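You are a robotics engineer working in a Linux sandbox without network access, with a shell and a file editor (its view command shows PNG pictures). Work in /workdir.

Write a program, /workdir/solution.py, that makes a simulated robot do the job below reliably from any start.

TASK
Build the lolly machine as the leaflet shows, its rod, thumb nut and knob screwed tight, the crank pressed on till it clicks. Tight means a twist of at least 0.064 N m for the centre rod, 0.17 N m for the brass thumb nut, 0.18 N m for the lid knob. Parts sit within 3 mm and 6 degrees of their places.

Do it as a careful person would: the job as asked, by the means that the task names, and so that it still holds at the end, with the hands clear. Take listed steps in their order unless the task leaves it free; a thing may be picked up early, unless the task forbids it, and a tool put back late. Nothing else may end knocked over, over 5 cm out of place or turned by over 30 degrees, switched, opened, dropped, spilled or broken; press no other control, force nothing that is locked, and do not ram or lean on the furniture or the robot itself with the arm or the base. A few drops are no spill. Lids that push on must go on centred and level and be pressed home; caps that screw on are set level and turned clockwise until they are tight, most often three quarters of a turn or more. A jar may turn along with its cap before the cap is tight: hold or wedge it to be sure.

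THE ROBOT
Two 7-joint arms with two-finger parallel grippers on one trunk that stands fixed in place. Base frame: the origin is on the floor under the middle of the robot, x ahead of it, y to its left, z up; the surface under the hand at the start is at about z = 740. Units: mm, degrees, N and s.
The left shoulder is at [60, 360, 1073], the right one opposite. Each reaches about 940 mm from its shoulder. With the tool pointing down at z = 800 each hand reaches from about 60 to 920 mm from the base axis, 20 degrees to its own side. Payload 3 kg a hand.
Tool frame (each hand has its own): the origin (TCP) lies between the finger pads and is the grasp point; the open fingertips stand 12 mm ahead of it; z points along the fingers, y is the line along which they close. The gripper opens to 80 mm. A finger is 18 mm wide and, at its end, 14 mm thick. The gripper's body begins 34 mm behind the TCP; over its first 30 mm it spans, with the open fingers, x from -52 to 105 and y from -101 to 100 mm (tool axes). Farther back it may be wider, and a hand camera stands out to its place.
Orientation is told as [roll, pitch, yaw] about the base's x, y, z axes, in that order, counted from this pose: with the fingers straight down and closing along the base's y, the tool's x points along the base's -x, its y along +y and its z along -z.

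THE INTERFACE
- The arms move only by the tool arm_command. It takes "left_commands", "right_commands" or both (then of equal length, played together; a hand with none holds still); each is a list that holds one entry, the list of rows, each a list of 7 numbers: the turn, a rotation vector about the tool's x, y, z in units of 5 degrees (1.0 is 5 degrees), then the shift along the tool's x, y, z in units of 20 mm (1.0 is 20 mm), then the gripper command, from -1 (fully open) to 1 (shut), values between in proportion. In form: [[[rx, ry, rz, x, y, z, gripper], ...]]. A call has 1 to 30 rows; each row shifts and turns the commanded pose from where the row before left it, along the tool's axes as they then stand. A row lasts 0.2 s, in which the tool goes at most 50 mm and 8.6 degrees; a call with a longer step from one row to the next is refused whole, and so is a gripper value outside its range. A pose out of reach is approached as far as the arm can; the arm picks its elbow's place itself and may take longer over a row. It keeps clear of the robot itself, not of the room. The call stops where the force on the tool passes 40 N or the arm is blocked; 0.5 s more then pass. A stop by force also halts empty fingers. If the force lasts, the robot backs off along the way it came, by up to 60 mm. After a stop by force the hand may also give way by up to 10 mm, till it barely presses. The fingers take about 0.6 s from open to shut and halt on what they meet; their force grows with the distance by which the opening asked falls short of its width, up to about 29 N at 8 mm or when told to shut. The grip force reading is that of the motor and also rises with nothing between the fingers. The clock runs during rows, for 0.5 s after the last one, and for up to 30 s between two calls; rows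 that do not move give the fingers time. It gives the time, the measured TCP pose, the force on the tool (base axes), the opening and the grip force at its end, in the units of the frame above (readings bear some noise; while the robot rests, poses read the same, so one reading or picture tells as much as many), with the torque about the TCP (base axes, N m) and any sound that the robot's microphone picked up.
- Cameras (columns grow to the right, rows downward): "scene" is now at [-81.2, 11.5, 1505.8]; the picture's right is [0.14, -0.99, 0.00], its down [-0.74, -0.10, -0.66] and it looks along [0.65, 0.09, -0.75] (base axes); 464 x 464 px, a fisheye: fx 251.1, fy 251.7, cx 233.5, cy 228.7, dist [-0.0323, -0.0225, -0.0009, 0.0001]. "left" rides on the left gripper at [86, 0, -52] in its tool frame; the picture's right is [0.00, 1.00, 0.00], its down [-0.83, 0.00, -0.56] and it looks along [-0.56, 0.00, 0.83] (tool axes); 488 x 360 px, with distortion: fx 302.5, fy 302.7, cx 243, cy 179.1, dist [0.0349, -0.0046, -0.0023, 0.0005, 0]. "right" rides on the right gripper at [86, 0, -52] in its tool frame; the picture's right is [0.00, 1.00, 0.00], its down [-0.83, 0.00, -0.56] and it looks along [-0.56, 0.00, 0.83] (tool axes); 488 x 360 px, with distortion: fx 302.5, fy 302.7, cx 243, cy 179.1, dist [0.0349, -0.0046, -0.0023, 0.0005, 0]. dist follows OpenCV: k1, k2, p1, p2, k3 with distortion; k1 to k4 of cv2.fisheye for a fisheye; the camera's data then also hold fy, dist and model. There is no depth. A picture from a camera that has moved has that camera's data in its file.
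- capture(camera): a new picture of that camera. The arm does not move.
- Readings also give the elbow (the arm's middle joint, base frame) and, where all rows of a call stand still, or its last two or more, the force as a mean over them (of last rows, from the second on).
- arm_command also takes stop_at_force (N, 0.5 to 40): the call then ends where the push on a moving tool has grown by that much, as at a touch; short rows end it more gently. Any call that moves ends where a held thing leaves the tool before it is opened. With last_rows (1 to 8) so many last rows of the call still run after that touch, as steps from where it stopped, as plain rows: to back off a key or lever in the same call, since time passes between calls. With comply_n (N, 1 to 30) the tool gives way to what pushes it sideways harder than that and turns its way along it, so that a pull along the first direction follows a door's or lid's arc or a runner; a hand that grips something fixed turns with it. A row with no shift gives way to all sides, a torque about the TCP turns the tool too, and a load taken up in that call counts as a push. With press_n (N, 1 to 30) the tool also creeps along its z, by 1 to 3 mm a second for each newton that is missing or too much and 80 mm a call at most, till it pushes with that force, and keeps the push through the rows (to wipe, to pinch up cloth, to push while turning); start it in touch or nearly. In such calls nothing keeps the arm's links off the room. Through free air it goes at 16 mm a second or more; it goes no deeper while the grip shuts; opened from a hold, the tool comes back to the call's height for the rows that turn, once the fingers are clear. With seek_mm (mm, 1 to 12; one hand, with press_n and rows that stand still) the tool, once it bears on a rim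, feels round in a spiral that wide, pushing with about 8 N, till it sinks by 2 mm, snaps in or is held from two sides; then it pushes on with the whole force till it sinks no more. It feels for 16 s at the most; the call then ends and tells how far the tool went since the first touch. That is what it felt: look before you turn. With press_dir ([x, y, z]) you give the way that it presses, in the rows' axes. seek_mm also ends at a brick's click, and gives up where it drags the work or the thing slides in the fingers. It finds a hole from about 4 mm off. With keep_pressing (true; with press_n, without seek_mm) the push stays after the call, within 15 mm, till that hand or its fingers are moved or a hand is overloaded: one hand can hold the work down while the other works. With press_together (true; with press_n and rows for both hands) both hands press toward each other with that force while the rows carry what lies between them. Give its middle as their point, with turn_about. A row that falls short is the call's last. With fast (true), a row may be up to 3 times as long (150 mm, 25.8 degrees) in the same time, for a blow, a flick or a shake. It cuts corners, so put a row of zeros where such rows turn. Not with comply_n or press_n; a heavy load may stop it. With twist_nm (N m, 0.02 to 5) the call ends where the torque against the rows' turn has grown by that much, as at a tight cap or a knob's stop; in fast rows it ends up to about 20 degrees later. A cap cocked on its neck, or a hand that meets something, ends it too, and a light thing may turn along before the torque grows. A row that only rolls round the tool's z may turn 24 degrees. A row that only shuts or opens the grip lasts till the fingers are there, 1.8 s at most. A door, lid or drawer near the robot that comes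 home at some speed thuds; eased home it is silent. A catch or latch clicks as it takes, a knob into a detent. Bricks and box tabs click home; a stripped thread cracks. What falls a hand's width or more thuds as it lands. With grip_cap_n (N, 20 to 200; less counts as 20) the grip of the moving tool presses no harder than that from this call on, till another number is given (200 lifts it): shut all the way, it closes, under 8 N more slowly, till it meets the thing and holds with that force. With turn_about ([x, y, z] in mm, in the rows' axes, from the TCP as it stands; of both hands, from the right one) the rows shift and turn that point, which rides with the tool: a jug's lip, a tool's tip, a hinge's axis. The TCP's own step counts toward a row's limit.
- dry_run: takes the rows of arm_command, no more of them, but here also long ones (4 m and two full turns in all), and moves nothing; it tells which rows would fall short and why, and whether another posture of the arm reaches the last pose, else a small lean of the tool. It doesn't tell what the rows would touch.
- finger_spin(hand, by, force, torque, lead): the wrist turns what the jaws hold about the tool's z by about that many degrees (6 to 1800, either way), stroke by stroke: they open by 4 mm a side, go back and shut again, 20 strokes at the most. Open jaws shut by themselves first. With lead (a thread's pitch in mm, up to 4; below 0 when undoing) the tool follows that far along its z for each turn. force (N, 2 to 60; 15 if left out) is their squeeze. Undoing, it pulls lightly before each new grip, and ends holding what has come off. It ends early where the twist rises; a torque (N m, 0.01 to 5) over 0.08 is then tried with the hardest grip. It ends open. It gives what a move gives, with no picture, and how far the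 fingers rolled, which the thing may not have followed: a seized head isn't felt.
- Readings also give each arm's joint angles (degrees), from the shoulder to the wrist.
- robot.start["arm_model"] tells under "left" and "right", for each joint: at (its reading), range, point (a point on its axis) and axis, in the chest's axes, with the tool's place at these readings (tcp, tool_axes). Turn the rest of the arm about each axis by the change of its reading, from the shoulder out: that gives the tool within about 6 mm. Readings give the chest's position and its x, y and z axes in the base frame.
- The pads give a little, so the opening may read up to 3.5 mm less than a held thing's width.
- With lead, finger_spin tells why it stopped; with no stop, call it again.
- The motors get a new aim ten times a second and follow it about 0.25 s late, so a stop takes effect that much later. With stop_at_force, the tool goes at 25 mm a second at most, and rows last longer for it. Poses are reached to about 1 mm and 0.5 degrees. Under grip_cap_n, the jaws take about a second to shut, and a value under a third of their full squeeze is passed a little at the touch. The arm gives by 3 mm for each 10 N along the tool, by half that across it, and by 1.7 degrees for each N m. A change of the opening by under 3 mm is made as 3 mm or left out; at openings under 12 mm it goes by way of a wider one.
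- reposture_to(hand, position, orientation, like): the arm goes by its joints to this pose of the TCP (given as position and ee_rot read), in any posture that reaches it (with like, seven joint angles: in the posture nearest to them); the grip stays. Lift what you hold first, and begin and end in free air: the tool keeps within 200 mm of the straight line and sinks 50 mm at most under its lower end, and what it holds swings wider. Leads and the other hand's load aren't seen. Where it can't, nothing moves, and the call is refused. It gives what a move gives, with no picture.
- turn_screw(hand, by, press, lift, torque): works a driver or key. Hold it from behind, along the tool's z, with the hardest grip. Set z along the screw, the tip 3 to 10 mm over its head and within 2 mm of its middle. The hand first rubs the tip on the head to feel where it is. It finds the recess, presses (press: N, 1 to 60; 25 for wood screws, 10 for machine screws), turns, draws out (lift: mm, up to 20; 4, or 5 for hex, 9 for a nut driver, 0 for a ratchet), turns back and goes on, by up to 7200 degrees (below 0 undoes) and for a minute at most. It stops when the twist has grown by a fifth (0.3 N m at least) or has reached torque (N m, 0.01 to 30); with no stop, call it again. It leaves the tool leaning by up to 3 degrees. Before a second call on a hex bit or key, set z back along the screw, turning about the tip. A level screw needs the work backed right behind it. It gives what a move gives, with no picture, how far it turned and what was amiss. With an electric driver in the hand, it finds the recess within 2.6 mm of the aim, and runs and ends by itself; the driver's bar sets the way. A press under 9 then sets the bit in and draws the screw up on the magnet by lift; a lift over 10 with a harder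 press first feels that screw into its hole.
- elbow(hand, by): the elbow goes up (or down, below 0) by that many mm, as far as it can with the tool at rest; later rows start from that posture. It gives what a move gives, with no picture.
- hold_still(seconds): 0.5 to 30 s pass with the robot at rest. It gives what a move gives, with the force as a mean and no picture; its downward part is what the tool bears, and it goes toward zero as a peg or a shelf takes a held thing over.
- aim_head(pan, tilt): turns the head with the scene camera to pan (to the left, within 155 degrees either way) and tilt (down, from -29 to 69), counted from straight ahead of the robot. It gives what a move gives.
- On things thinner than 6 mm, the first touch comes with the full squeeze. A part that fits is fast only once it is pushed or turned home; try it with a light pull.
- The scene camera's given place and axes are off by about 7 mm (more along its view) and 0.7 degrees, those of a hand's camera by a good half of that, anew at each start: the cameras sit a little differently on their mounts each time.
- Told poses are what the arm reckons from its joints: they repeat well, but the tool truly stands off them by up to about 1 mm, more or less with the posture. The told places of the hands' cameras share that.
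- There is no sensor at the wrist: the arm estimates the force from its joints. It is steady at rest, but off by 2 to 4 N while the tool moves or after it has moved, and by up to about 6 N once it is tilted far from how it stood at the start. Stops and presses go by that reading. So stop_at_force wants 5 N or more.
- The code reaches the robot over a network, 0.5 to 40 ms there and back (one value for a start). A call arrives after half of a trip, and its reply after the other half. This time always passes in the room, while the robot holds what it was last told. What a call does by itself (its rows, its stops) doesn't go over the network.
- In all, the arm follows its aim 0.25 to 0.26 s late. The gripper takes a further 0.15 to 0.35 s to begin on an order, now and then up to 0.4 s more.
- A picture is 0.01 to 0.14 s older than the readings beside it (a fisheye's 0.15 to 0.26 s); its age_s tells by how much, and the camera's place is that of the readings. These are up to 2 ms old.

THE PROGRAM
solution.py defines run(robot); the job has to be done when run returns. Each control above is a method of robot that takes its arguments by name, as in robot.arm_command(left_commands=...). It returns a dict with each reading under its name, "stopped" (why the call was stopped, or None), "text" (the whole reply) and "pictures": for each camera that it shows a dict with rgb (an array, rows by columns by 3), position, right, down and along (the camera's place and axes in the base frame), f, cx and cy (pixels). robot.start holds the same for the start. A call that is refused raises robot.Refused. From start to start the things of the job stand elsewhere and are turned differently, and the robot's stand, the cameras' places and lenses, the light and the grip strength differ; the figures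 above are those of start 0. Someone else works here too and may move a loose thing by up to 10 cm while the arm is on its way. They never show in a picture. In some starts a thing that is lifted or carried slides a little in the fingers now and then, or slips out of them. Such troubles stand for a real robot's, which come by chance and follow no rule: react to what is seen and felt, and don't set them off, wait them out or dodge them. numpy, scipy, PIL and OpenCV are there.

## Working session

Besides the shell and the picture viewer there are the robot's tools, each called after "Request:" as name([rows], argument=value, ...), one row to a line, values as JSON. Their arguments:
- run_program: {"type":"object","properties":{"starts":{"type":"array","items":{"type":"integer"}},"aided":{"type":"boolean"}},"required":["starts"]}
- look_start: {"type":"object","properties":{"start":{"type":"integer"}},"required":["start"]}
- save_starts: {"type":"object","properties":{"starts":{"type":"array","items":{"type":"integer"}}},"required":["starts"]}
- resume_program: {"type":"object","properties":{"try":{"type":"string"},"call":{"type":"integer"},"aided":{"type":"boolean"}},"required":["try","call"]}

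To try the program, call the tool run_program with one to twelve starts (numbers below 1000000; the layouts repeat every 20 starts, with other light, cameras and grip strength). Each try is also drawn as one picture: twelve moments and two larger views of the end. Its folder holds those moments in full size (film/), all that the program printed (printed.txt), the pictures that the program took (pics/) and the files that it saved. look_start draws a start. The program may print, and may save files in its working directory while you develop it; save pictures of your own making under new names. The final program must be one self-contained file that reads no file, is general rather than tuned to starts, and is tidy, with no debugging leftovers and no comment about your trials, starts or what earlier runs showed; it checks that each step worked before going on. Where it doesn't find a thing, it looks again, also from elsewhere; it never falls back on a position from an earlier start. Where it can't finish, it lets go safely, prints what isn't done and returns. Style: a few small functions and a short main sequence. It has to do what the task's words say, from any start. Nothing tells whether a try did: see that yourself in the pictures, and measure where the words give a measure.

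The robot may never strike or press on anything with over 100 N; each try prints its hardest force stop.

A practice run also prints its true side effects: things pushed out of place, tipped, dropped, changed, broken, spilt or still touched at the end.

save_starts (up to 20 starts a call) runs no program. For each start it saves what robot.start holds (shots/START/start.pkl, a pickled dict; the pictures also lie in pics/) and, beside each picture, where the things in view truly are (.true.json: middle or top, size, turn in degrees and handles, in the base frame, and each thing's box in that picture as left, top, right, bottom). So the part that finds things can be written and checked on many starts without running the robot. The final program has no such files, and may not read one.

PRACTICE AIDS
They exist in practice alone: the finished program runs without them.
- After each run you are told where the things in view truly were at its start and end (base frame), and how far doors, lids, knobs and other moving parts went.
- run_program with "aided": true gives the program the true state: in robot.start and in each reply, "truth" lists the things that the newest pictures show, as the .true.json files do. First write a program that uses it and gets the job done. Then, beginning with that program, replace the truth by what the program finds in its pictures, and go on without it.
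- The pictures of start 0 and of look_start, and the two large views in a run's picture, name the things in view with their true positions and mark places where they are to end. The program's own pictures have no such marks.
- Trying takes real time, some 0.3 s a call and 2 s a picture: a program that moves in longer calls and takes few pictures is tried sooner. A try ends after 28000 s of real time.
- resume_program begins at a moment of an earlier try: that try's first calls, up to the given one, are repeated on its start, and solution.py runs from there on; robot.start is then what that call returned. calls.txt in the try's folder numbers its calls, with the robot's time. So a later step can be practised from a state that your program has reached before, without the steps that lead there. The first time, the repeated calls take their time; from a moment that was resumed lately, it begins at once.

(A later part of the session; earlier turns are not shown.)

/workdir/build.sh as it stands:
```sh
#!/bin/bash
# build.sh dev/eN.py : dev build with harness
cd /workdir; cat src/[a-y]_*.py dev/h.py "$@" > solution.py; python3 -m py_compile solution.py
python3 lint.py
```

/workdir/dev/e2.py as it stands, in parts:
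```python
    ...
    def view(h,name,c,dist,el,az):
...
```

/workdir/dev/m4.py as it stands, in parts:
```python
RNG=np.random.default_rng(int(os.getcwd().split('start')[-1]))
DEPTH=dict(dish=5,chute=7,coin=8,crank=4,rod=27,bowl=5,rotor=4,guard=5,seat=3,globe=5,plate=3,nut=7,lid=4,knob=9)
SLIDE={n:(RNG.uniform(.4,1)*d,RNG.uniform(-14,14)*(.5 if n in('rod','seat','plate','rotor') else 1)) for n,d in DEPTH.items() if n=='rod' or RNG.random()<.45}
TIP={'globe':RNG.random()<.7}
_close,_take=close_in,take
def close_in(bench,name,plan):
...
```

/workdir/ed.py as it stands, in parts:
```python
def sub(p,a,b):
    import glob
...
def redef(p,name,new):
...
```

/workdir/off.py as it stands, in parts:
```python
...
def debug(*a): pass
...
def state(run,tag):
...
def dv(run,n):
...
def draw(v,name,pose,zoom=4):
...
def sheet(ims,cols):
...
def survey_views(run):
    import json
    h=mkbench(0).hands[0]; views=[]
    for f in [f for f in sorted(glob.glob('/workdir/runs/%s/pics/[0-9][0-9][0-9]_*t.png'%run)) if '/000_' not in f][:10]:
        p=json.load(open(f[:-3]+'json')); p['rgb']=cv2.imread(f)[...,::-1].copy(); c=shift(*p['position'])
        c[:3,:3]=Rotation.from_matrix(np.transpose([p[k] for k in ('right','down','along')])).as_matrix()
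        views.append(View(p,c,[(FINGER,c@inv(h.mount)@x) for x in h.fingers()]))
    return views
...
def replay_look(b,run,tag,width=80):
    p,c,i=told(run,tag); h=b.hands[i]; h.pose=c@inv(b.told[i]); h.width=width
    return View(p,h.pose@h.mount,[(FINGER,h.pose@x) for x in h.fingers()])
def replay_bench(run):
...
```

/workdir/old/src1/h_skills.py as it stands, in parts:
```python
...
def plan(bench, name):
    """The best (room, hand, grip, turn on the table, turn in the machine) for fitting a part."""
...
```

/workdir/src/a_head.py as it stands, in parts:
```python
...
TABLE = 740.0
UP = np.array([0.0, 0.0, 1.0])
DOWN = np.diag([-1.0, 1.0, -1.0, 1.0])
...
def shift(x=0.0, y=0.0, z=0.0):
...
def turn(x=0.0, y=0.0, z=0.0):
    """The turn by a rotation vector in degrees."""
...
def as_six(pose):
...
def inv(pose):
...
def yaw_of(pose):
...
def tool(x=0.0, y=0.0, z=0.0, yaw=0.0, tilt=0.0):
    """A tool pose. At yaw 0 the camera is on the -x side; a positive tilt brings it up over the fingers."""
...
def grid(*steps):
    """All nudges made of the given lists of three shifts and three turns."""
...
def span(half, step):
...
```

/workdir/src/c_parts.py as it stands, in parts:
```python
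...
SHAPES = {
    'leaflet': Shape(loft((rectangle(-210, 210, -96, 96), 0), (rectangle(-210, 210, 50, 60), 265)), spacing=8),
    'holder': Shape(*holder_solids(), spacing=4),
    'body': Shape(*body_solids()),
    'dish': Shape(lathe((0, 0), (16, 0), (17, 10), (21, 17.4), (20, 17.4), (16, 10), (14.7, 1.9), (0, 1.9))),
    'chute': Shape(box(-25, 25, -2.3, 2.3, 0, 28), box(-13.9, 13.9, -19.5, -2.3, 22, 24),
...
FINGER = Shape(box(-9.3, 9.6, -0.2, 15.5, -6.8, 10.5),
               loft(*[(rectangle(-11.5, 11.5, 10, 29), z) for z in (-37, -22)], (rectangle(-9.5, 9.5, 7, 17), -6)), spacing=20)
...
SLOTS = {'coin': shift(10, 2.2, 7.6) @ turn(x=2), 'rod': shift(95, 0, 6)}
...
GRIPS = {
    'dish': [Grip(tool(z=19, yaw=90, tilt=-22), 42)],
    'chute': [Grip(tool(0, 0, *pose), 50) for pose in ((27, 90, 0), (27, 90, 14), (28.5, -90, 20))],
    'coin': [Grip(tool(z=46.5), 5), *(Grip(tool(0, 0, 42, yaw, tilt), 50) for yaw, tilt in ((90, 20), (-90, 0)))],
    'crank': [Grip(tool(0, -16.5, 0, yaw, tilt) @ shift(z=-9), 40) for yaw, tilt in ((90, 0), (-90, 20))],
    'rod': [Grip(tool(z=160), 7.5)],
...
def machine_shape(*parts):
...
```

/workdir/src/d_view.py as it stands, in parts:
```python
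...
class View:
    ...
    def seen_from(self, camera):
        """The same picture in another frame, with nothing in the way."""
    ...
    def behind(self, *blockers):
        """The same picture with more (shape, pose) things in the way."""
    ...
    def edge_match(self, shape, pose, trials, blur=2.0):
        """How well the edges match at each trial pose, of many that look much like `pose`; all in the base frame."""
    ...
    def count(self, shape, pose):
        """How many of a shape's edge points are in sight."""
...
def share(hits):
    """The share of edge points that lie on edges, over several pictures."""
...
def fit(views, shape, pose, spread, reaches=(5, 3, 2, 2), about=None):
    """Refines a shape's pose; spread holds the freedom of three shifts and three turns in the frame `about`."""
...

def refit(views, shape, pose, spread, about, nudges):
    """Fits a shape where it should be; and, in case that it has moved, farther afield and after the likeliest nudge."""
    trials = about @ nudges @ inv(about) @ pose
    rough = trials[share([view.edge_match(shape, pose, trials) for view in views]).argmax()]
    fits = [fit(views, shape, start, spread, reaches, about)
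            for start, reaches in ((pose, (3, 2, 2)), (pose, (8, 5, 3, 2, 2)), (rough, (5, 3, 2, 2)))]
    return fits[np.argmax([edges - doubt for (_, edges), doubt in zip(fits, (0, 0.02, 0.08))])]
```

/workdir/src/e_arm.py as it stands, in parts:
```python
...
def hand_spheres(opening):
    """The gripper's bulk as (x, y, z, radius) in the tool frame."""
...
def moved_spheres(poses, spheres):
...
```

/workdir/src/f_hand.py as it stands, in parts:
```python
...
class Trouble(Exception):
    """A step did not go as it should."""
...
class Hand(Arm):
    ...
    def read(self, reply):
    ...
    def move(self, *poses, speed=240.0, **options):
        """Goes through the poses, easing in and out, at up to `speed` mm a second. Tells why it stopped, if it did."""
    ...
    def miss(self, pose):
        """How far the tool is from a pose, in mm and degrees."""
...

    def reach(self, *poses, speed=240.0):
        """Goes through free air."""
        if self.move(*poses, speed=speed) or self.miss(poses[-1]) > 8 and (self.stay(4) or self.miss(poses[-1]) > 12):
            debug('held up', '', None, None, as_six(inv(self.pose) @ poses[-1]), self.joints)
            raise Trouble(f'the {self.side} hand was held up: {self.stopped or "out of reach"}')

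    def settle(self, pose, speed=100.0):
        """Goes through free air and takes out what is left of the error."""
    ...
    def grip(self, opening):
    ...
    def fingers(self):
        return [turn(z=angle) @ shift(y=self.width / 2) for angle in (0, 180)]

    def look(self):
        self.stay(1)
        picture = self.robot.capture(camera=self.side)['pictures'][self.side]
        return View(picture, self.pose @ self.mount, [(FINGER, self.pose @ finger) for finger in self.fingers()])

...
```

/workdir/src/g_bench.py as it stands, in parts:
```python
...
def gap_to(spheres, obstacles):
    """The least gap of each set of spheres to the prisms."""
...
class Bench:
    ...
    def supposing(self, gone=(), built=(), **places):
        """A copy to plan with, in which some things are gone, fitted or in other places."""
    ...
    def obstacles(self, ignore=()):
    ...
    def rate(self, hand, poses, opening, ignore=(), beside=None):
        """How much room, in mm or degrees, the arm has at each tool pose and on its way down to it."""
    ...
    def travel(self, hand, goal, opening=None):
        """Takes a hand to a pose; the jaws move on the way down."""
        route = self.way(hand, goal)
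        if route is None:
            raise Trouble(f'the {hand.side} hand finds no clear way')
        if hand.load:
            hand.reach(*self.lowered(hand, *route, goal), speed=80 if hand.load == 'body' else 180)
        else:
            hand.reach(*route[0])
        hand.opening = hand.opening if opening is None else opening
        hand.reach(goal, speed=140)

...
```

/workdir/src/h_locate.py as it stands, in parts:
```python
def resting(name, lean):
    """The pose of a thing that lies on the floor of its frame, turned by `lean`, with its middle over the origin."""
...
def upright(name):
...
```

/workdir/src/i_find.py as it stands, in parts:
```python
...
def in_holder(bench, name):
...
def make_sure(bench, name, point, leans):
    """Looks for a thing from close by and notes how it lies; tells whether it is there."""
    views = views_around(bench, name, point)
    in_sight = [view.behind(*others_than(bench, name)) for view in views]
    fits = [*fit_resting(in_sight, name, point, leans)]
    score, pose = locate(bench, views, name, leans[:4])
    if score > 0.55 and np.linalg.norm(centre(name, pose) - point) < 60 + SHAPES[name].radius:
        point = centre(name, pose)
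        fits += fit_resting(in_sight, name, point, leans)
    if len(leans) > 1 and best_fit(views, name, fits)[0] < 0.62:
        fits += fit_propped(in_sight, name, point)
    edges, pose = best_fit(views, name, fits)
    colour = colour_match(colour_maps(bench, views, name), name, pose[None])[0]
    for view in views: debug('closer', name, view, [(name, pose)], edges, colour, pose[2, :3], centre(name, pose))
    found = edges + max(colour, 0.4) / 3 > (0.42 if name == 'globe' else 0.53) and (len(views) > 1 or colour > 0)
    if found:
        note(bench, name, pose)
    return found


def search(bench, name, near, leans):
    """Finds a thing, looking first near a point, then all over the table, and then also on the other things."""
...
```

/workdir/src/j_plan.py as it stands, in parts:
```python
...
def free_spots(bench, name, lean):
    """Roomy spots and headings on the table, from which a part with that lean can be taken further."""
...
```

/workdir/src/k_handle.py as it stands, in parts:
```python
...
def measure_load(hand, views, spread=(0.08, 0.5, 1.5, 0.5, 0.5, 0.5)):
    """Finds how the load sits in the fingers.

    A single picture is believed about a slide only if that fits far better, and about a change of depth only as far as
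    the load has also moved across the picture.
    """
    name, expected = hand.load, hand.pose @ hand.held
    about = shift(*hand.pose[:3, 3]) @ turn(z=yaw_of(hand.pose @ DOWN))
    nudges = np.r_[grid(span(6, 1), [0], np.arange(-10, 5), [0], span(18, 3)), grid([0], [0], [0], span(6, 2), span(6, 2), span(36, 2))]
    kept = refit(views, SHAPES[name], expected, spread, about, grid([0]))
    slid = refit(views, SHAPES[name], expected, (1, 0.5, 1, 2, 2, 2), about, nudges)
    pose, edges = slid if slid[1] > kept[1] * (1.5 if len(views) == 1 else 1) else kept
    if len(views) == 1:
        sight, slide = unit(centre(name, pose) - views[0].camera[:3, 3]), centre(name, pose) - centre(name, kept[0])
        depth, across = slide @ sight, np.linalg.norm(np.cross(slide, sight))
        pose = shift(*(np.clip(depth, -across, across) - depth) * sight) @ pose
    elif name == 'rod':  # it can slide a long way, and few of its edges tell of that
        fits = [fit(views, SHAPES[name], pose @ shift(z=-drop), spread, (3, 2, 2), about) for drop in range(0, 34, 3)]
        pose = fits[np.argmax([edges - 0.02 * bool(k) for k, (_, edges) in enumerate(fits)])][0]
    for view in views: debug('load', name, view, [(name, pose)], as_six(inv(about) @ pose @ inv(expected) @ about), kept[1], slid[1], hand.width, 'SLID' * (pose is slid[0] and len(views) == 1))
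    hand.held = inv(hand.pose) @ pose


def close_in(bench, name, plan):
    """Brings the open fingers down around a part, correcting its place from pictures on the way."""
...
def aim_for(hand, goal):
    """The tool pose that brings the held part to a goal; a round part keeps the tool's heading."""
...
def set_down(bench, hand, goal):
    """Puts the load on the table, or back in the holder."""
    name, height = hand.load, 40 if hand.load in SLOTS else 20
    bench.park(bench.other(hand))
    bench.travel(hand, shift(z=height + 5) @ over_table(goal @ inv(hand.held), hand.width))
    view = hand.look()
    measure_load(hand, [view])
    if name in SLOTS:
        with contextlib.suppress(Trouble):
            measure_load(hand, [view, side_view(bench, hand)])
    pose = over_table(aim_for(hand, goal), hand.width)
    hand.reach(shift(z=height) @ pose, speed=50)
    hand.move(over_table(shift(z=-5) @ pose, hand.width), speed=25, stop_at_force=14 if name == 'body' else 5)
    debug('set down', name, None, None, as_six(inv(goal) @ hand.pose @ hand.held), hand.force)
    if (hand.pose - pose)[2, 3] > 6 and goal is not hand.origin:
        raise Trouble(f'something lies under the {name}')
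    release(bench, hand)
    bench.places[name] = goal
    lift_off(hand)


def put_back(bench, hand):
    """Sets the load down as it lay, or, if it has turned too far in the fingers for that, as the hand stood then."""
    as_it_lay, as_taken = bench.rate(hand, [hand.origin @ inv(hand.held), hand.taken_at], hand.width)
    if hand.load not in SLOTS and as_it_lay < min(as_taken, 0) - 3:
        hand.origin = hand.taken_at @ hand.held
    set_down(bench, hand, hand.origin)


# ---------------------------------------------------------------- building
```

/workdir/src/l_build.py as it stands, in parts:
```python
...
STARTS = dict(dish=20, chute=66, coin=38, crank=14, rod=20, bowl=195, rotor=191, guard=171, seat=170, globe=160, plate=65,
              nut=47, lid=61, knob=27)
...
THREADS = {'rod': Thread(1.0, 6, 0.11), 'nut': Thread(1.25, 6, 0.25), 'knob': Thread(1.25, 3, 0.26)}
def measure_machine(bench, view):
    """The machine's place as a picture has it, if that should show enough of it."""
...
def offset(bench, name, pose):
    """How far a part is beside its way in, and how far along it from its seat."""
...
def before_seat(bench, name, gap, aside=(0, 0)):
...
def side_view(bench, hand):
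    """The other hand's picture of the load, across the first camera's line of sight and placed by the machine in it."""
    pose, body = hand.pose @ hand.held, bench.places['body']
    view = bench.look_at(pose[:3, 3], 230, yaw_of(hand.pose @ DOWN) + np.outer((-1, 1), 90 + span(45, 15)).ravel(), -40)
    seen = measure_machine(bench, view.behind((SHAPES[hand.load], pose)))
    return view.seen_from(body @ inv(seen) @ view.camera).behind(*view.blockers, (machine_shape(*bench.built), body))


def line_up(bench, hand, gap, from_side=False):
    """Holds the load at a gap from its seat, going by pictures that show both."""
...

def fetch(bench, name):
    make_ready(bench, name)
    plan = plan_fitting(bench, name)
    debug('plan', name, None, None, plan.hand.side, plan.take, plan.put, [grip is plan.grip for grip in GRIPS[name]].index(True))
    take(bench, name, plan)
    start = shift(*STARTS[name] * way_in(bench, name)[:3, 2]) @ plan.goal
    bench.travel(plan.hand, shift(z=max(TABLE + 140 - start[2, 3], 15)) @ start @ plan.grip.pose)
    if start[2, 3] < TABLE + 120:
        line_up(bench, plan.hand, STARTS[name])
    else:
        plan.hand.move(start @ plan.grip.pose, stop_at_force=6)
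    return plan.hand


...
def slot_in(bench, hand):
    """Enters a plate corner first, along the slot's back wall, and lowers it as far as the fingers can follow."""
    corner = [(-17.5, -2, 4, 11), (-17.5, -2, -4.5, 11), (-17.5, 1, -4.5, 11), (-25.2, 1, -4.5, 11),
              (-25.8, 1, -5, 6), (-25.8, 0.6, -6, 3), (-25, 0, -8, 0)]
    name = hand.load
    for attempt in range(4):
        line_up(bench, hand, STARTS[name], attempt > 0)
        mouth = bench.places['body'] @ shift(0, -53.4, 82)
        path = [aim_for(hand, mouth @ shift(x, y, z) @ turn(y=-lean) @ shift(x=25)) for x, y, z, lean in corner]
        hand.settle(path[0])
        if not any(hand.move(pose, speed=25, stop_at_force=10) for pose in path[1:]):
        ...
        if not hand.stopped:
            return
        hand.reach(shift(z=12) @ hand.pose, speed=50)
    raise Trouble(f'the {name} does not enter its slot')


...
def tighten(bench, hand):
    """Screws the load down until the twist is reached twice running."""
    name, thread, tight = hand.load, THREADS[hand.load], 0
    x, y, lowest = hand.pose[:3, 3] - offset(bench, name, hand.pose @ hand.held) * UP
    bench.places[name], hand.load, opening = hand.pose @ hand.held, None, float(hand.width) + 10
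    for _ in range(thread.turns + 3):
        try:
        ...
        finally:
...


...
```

View /workdir/tmp/m.png

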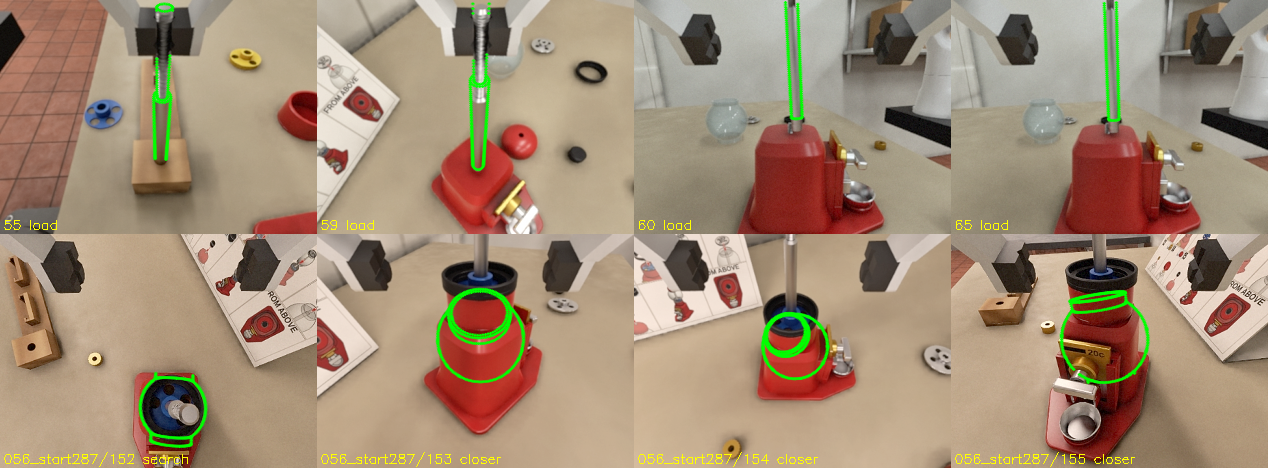

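```bash
cd /workdir && grep -h "closer globe" runs/0[45]*/log.txt | awk '{print $6,$7}' | uniq | tr '\n' ';'; cat > tmp/z5.py <<'E'
exec(open('off.py').read())
np.set_printoptions(precision=1)
run='056_start290'; b=state(run,'chute'); S=SHAPES['coin']; ims=[]
for prev,a,m in (43,46,44),(48,51,49),(53,56,54):
    A,B=dv(run,a),dv(run,a+1); body=dict(dv(run,m)['items'])['body']; views=[A['view'],B['view'].behind((machine_shape('dish','chute'),body))]
    expected=dv(run,prev)['items'][0][1]; hp=A['camera']@inv(b.hands[0].mount)
    about = shift(*hp[:3, 3]) @ turn(z=yaw_of(hp @ DOWN)); six=lambda P:as_six(inv(about)@P@inv(expected)@about)
    nudges = np.r_[grid(span(6, 1), [0], np.arange(-10, 5), [0], span(18, 3)), grid([0], [0], [0], span(6, 2), span(6, 2), span(36, 2))]
    P=expected
    for k in range(3):
        P,e=refit(views,S,P,(1,.5,1,2,2,2),about,nudges); print(a,k,six(P),round(e,2))
    T=about@nudges@inv(about)@P; sc=share([v.edge_match(S,P,T) for v in views]); print([v.count(S,P) for v in views])
    for k in np.argsort(-sc)[:3]: Q,e=fit(views,S,T[k],(1,.5,1,2,2,2),(5,3,2,2),about); print('   rough',six(T[k]),round(sc[k],3),six(Q),round(e,2))
    R=sorted([fit(views,S,about@n@inv(about)@P,(2,.5,2,2,2,2),(5,3,2,2),about) for n in grid(span(6,3),[0],np.arange(-9,1,3),[0],span(4,4))],key=lambda r:-r[1])
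    for Q,e in R[:3]: print('   best',six(Q),round(e,2))
    ims+=[draw(v,'coin',R[0][0]) for v in views]
sheet(ims,6)
E
OMP_NUM_THREADS=1 python3 - < tmp/z5.py
```

```text
0.44 0.36;0.41 0.52;0.38 0.58;0.48 0.34;0.46 0.35;0.37 0.49;0.31 0.71;0.34 0.67;0.35 0.42;0.2 0.18;0.11 -0.02;0.24 -0.07;0.52 0.35;0.47 0.35;0.56 0.32;0.57 0.33;0.45 0.38;0.38 0.37;0.44 0.33;0.51 0.32;0.49 0.35;0.4 0.31;0.54 0.33;0.45 0.39;0.41 0.34;0.42 0.36;0.66 -0.29;0.63 -0.17;0.63 -0.23;0.64 -0.16;0.64 -0.05;0.65 -0.26;0.64 -0.23;0.48 0.37;0.55 0.34;0.58 0.33;0.51 0.35;0.51 0.38;0.48 0.39;0.51 0.35;0.53 0.34;0.52 0.34;0.36 0.41;0.4 0.35;0.6 0.33;0.41 0.34;0.56 0.3;0.46 0.36;0.46 0.31;0.42 0.37;0.39 0.36;0.54 0.37;0.55 0.33;0.43 0.35;0.4 0.36;0.42 0.36;0.39 0.37;0.43 0.35;0.48 0.38;0.44 0.35;0.46 0.37;0.45 0.34;0.55 0.34;0.59 0.32;0.47 0.36;0.5 0.26;0.46 0.34;0.44 0.37;0.6 0.34;0.59 0.35;0.42 0.39;0.43 0.35;0.41 0.37;0.52 0.34;0.54 0.36;0.47 0.56;0.46 0.53;0.55 0.37;0.44 0.35;0.4 0.35;0.49 0.38;0.52 0.36;0.45 0.38;0.58 0.33;0.53 0.53;0.41 0.51;0.47 0.42;0.31 -0.06;0.27 -0.06;0.45 0.34;0.37 0.57;0.51 0.35;0.33 0.6;0.37 0.53;0.43 0.31;0.57 0.38;0.53 0.4;0.49 0.34;0.41 0.47;0.52 0.29;0.54 0.32;0.47 0.58;0.53 0.33;0.58 0.5;0.49 0.38;0.4 0.34;0.44 0.37;0.47 0.35;0.4 0.32;0.38 0.36;46 0 [  1.9  -0.4   1.    1.  -13.3  -0.7] 0.45
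46 1 [  2.   -0.6   1.    1.  -13.6  -1.2] 0.49
46 2 [  2.4  -1.3   1.1   1.3 -13.1  -2.2] 0.52
[95, 118]
   rough [  2.4  -1.3   1.1   1.3 -13.1  -2.2] 0.59 [  2.6  -1.5   1.2   1.5 -12.8  -2.5] 0.52
   rough [  2.4  -1.3   1.1   1.3 -13.1  -2.2] 0.59 [  2.6  -1.5   1.2   1.5 -12.8  -2.5] 0.52
   rough [  2.4  -1.2   1.2  -0.7 -13.1  -1.9] 0.589 [  2.6  -1.1   1.2   0.6 -13.   -1.1] 0.52
   best [ 4.3 -1.2  0.8  0.9 -9.6 -2.5] 0.54
   best [  2.6  -1.5   1.1   1.5 -12.9  -2.6] 0.53
   best [  4.2  -1.3  -5.7   0.6 -13.8  -1.4] 0.52
51 0 [ -1.4  -0.3  -1.5   0.2 -13.5  -0.4] 0.54
51 1 [ -1.6  -0.4  -1.5   0.4 -14.1  -0.7] 0.54
51 2 [ -1.7  -0.4  -1.4   0.5 -14.3  -0.8] 0.53
[30, 119]
   rough [ -1.7  -0.4  -5.5   0.5 -17.3  -0.8] 0.596 [ -0.7  -0.4  -6.   -1.4 -16.3  -1.3] 0.57
   rough [  1.2  -0.4  -8.3   0.4 -11.3  -0.8] 0.594 [  0.9  -0.5  -8.7   1.2 -12.8  -0.7] 0.46
   rough [ -0.7  -0.4  -6.5   0.5 -17.3  -0.8] 0.594 [ -0.6  -0.4  -6.1  -1.4 -16.   -1.3] 0.57
   best [  0.   -0.5  -6.6  -0.6 -14.6  -1.1] 0.58
   best [ -0.6  -0.5  -6.3  -1.6 -16.6  -1.4] 0.56
   best [ -0.4  -0.5  -5.2  -0.3 -14.4  -0.9] 0.56
56 0 [-0.9 -0.2  0.1 -1.9 -1.6 -1.3] 0.55
56 1 [-1.2 -0.2 -0.  -2.2 -2.3 -1.7] 0.53
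56 2 [-1.2 -0.2 -0.2 -2.3 -2.6 -1.8] 0.52
[29, 122]
   rough [-0.2 -0.2 -5.2 -2.3 -2.6 -1.8] 0.621 [-0.2 -0.2 -4.7 -3.3 -3.2 -2. ] 0.61
   rough [ 1.8 -0.2 -6.1 -2.3  0.4 -1.7] 0.62 [ 0.4 -0.3 -5.6 -1.3 -1.1 -1.6] 0.57
   rough [-0.2 -0.2 -6.2 -2.3 -2.6 -1.8] 0.62 [ 0.1 -0.3 -6.1 -3.  -3.1 -2. ] 0.56
   best [-0.4 -0.2 -4.6 -3.6 -3.7 -2. ] 0.61
   best [-1.  -0.1 -2.9 -3.2 -3.7 -2. ] 0.58
   best [-0.3 -0.2 -4.8 -3.4 -3.5 -2.1] 0.58
```

View /workdir/tmp/m.png

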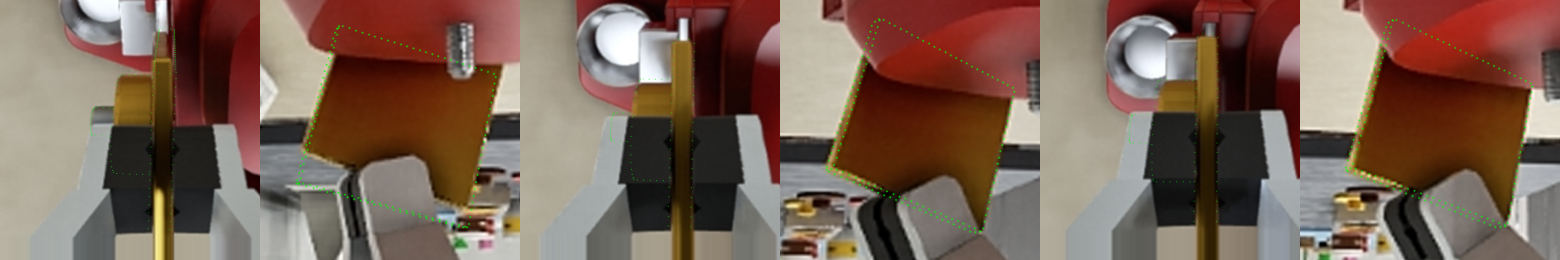

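```bash
cd /workdir && cat > tmp/e3.py <<'E'
exec(open('ed.py').read())
sub('k','''    elif name == 'rod':  # it can slide a long way, and few of its edges tell of that
        fits = [fit(views, SHAPES[name], pose @ shift(z=-drop), spread, (3, 2, 2), about) for drop in range(0, 34, 3)]
        pose = fits[np.argmax([edges - 0.02 * bool(k) for k, (_, edges) in enumerate(fits)])][0]
''','')
sub('k','''    """Finds how the load sits in the fingers.
''','''    """Finds how the load sits in the fingers, and tells how far it has slid, in mm and degrees.
''')
sub('k','''(1, 0.5, 1, 2, 2, 2), about, nudges)''','''(1, 0.5, 1, 2, 2, 2), about, nudges, 0.08 if len(views) == 1 else 0.03)''')
sub('k','''    hand.held = inv(hand.pose) @ pose

''','''    hand.held = inv(hand.pose) @ pose
    return np.linalg.norm(as_six(inv(about) @ pose @ inv(expected) @ about))

''')
sub('d','def refit(views, shape, pose, spread, about, nudges):','def refit(views, shape, pose, spread, about, nudges, doubt=0.08):')
sub('d','np.argmax([edges - doubt for (_, edges), doubt in zip(fits, (0, 0.02, 0.08))])','np.argmax(np.array([edges for _, edges in fits]) - (0, 0.02, doubt))')
redef('k','put_back','''
def put_back(bench, hand):
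    """Sets the load down as it lay; or on a free spot, if it came from the holder or has turned too far in the fingers."""
    name, before = hand.load, bench.supposing(**{hand.load: hand.origin})
    as_it_lay, as_taken = bench.rate(hand, [hand.origin @ inv(hand.held), hand.taken_at], hand.width)
    if in_holder(before, name) or name != 'body' and as_it_lay < min(as_taken, 0) - 3:
        lean = resting(name, hand.origin if name == 'rod' else hand.taken_at @ hand.held)
        goals = free_spots(before, name, upright(name)) @ lean
        hand.origin = goals[bench.rate(hand, goals @ inv(hand.held), hand.width).argmax()]
    set_down(bench, hand, hand.origin)
''')
sub('k','''    """Puts the load on the table, or back in the holder."""
    name, height = hand.load, 40 if hand.load in SLOTS else 20
''','''    """Lowers the load toward a goal until it touches, and lets go."""
    name, height = hand.load, 40 if hand.load == 'rod' else 20
''')
sub('i',"(len(views) > 1 or colour > 0)","(colour > 0 or len(views) > 1 and edges > 0.4)")
sub('f','''    def reach(self, *poses, speed=240.0):
        """Goes through free air."""
        if self.move(*poses, speed=speed) or''','''    def reach(self, *poses, **options):
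        """Goes through free air."""
        if self.move(*poses, **options) or''')
sub('g','''        """Takes a hand to a pose; the jaws move on the way down."""''','''        """Takes a hand across and slowly down to a pose, feeling its way if that is cramped; the jaws move on the way down."""''')
sub('g','''        hand.reach(goal, speed=140)''','''        cramped = gap_to(moved_spheres(goal[None], hand_spheres(hand.opening)), self.obstacles())[0] < 5
        hand.reach(goal, speed=60, **({'stop_at_force': 10} if cramped else {}))''')
sub('l','''    return view.seen_from(body @ inv(seen) @ view.camera).behind(*view.blockers, (machine_shape(*bench.built), body))''',
'''    blockers = [*view.blockers, *hand.fingers(), (machine_shape(*bench.built), body)]
    return view.seen_from(body @ inv(seen) @ view.camera).behind(*blockers)''')
sub('f','return [turn(z=angle) @ shift(y=self.width / 2) for angle in (0, 180)]','return [(FINGER, self.pose @ turn(z=angle) @ shift(y=self.width / 2)) for angle in (0, 180)]')
sub('f','[(FINGER, self.pose @ finger) for finger in self.fingers()])','self.fingers())')
sub('l','''    measure_load(hand, [view])
    bench.places['body'] = measure_machine(bench, view.behind((SHAPES[hand.load], hand.pose @ hand.held)))
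    if from_side or hand.load == 'rod':''','''    slide = measure_load(hand, [view])
    bench.places['body'] = measure_machine(bench, view.behind((SHAPES[hand.load], hand.pose @ hand.held)))
    if from_side or hand.load == 'rod' or hand.load in ('chute', 'coin') and slide > 3:''')
sub('l','''def fetch(bench, name):''','''def feel_height(bench, hand):
    """Finds how low the rod hangs, which pictures tell poorly, by touching the body's top with it behind the stud."""
    line_up(bench, hand, 50)
    hand.reach(aim_for(hand, before_seat(bench, 'rod', 50, (0, 17))), speed=50)
    if not hand.move(shift(z=-60) @ hand.pose, speed=12, stop_at_force=6):
        raise Trouble('the rod does not meet the body')
    debug('felt', 'rod', None, None, offset(bench, 'rod', hand.pose @ hand.held), hand.force)
    hand.held = hand.held @ shift(z=-offset(bench, 'rod', hand.pose @ hand.held)[2])
    hand.reach(*[aim_for(hand, before_seat(bench, 'rod', STARTS['rod'], (0, y))) for y in (17, 0)], speed=50)


def fetch(bench, name):''')
sub('l','TABLE + 140 - start','TABLE + 155 - start')
sub('l','''    if start[2, 3] < TABLE + 120:
''','''    if name == 'rod':
        feel_height(bench, plan.hand)
    elif start[2, 3] < TABLE + 120:
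''')
sub('l','''        hand.reach(shift(z=12) @ hand.pose, speed=50)
    raise Trouble(f'the {name} does not enter''','''        hand.reach(shift(z=45) @ hand.pose, speed=50)
    raise Trouble(f'the {name} does not enter''')
sub('l','''    """Screws the load down until the twist is reached twice running."""
    name, thread, tight = hand.load, THREADS[hand.load], 0
    x, y, lowest = hand.pose[:3, 3] - offset(bench, name, hand.pose @ hand.held) * UP
    bench.places[name], hand.load, opening = hand.pose @ hand.held, None, float(hand.width) + 10
''','''    """Screws the load down until the twist is reached twice running; if it has slid in the fingers, it is gripped anew."""
    name, thread, tight = hand.load, THREADS[hand.load], 0
    bench.places[name], hand.load, opening = hand.pose @ hand.held, None, float(hand.width) + 10
    proper = tool(*(bench.places[name] @ GRIPS[name][0].pose)[:3, 3], yaw_of(hand.pose @ DOWN))
    if hand.miss(proper) > 4:
        debug('regrip', name, None, None, as_six(inv(proper) @ hand.pose))
        hand.grip(opening)
        hand.settle(proper, speed=40)
    x, y, lowest = hand.pose[:3, 3] - offset(bench, name, bench.places[name]) * UP
''')
sub('/workdir/off.py',"[(FINGER,h.pose@x) for x in h.fingers()]","h.fingers()")
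sub('/workdir/off.py',"[(FINGER,c@inv(h.mount)@x) for x in h.fingers()]","[(FINGER,c@inv(h.mount)@inv(h.pose)@x) for _,x in h.fingers()]")
E
python3 tmp/e3.py; grep -n "fingers()" src/*.py | cut -c1-120; python3 - <<'E'
import glob,re,numpy as np
# how each injected slide was estimated, and how the part then went in
for f in sorted(glob.glob('runs/056*/log.txt')):
    L=open(f).read().split('\n')
    for i,l in enumerate(L):
        m=re.search(r'INJECT (\w+) (\S+) (\S+)',l)
        if m and m.group(1)!='rod':
            n=m.group(1); j=next((k for k in range(i,len(L)) if 'SAVED' in L[k] or 'TROUBLE' in L[k]),len(L)-1); seg=L[i:j]
            pecks=sum(' fed ' in x or 'slotted' in x for x in seg); loads=[x for x in seg if ' load ' in x]
            if pecks>(1 if n in('coin','chute') else 4) or 'TROUBLE' in L[j]:
                v=[round(float(x)) for x in re.search(r'd\d+ \[([^\]]*)',loads[1]).group(1).split()] if len(loads)>1 else None
                print(f[14:17],n,m.group(2),m.group(3),v,pecks,'TROUBLE'*('TROUBLE' in L[j]))
E
grep -c INJECT runs/056*/log.txt | awk -F: '{s+=$2}END{print s}'
```

```text
src/f_hand.py:106:        return View(picture, self.pose @ self.mount, self.fingers())
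src/l_build.py:40:    blockers = [*view.blockers, *hand.fingers(), (machine_shape(*bench.built), body)]
287 coin 6.62 8.14 [-3, 0, -2, 0, -8, 0] 2 
288 crank 3.14 -11.89 None 0 TROUBLE
289 bowl 4.49 -11.64 None 0 TROUBLE
290 coin 4.1 10.32 [-5, 0, -2, 1, -15, 0] 4 TROUBLE
292 seat 2.18 4.71 [0, 0, 1, 0, 0, 0] 15 
292 globe 4.04 -9.19 [-1, 0, 0, 0, 0, 2] 9 
293 coin 4.33 11.82 [-7, 0, -1, 0, -18, 0] 2 
293 globe 3.34 5.09 [0, 0, -2, 0, -7, 0] 8 
294 knob 4.18 3.11 [0, 0, -3, 0, 0, 0] 9 
295 dish 2.19 12.92 [-1, 0, -1, 1, -13, 0] 11 TROUBLE
295 bowl 4.54 -1.82 [0, 0, -2, 0, 1, 1] 6 
298 globe 4.84 -8.9 [-1, 0, 0, 0, 2, 1] 9 
298 knob 4.06 -4.56 [0, 0, -4, 0, 0, 0] 13 
67
```

```bash
cd /workdir && python3 - <<'E'
exec(open('ed.py').read())
sub('g',"hand_spheres(hand.opening))","hand_spheres(hand.width if hand.load else hand.opening))")
sub('dev/m4.py',"(.5 if n in(","(0 if n=='crank' else .5 if n in(")
sub('dev/m4.py',"if n=='rod' or RNG.random()<.45}","if n in('rod','coin') or RNG.random()<(.7 if n in('chute','knob','nut') else .15)}")
sub('dev/m4.py',"RNG.random()<.7}\n","""RNG.random()<.3}
BACK={n:RNG.random()<.3 for n in SLOTS}; _fetch=fetch
def fetch(bench,name):
    h=_fetch(bench,name)
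    if BACK.pop(name,0): raise Trouble('own put back of the '+name)
    return h
""")
E
./build.sh dev/m4.py
```

```text
DUPLICATE fetch
DUPLICATE close_in
DUPLICATE take
```

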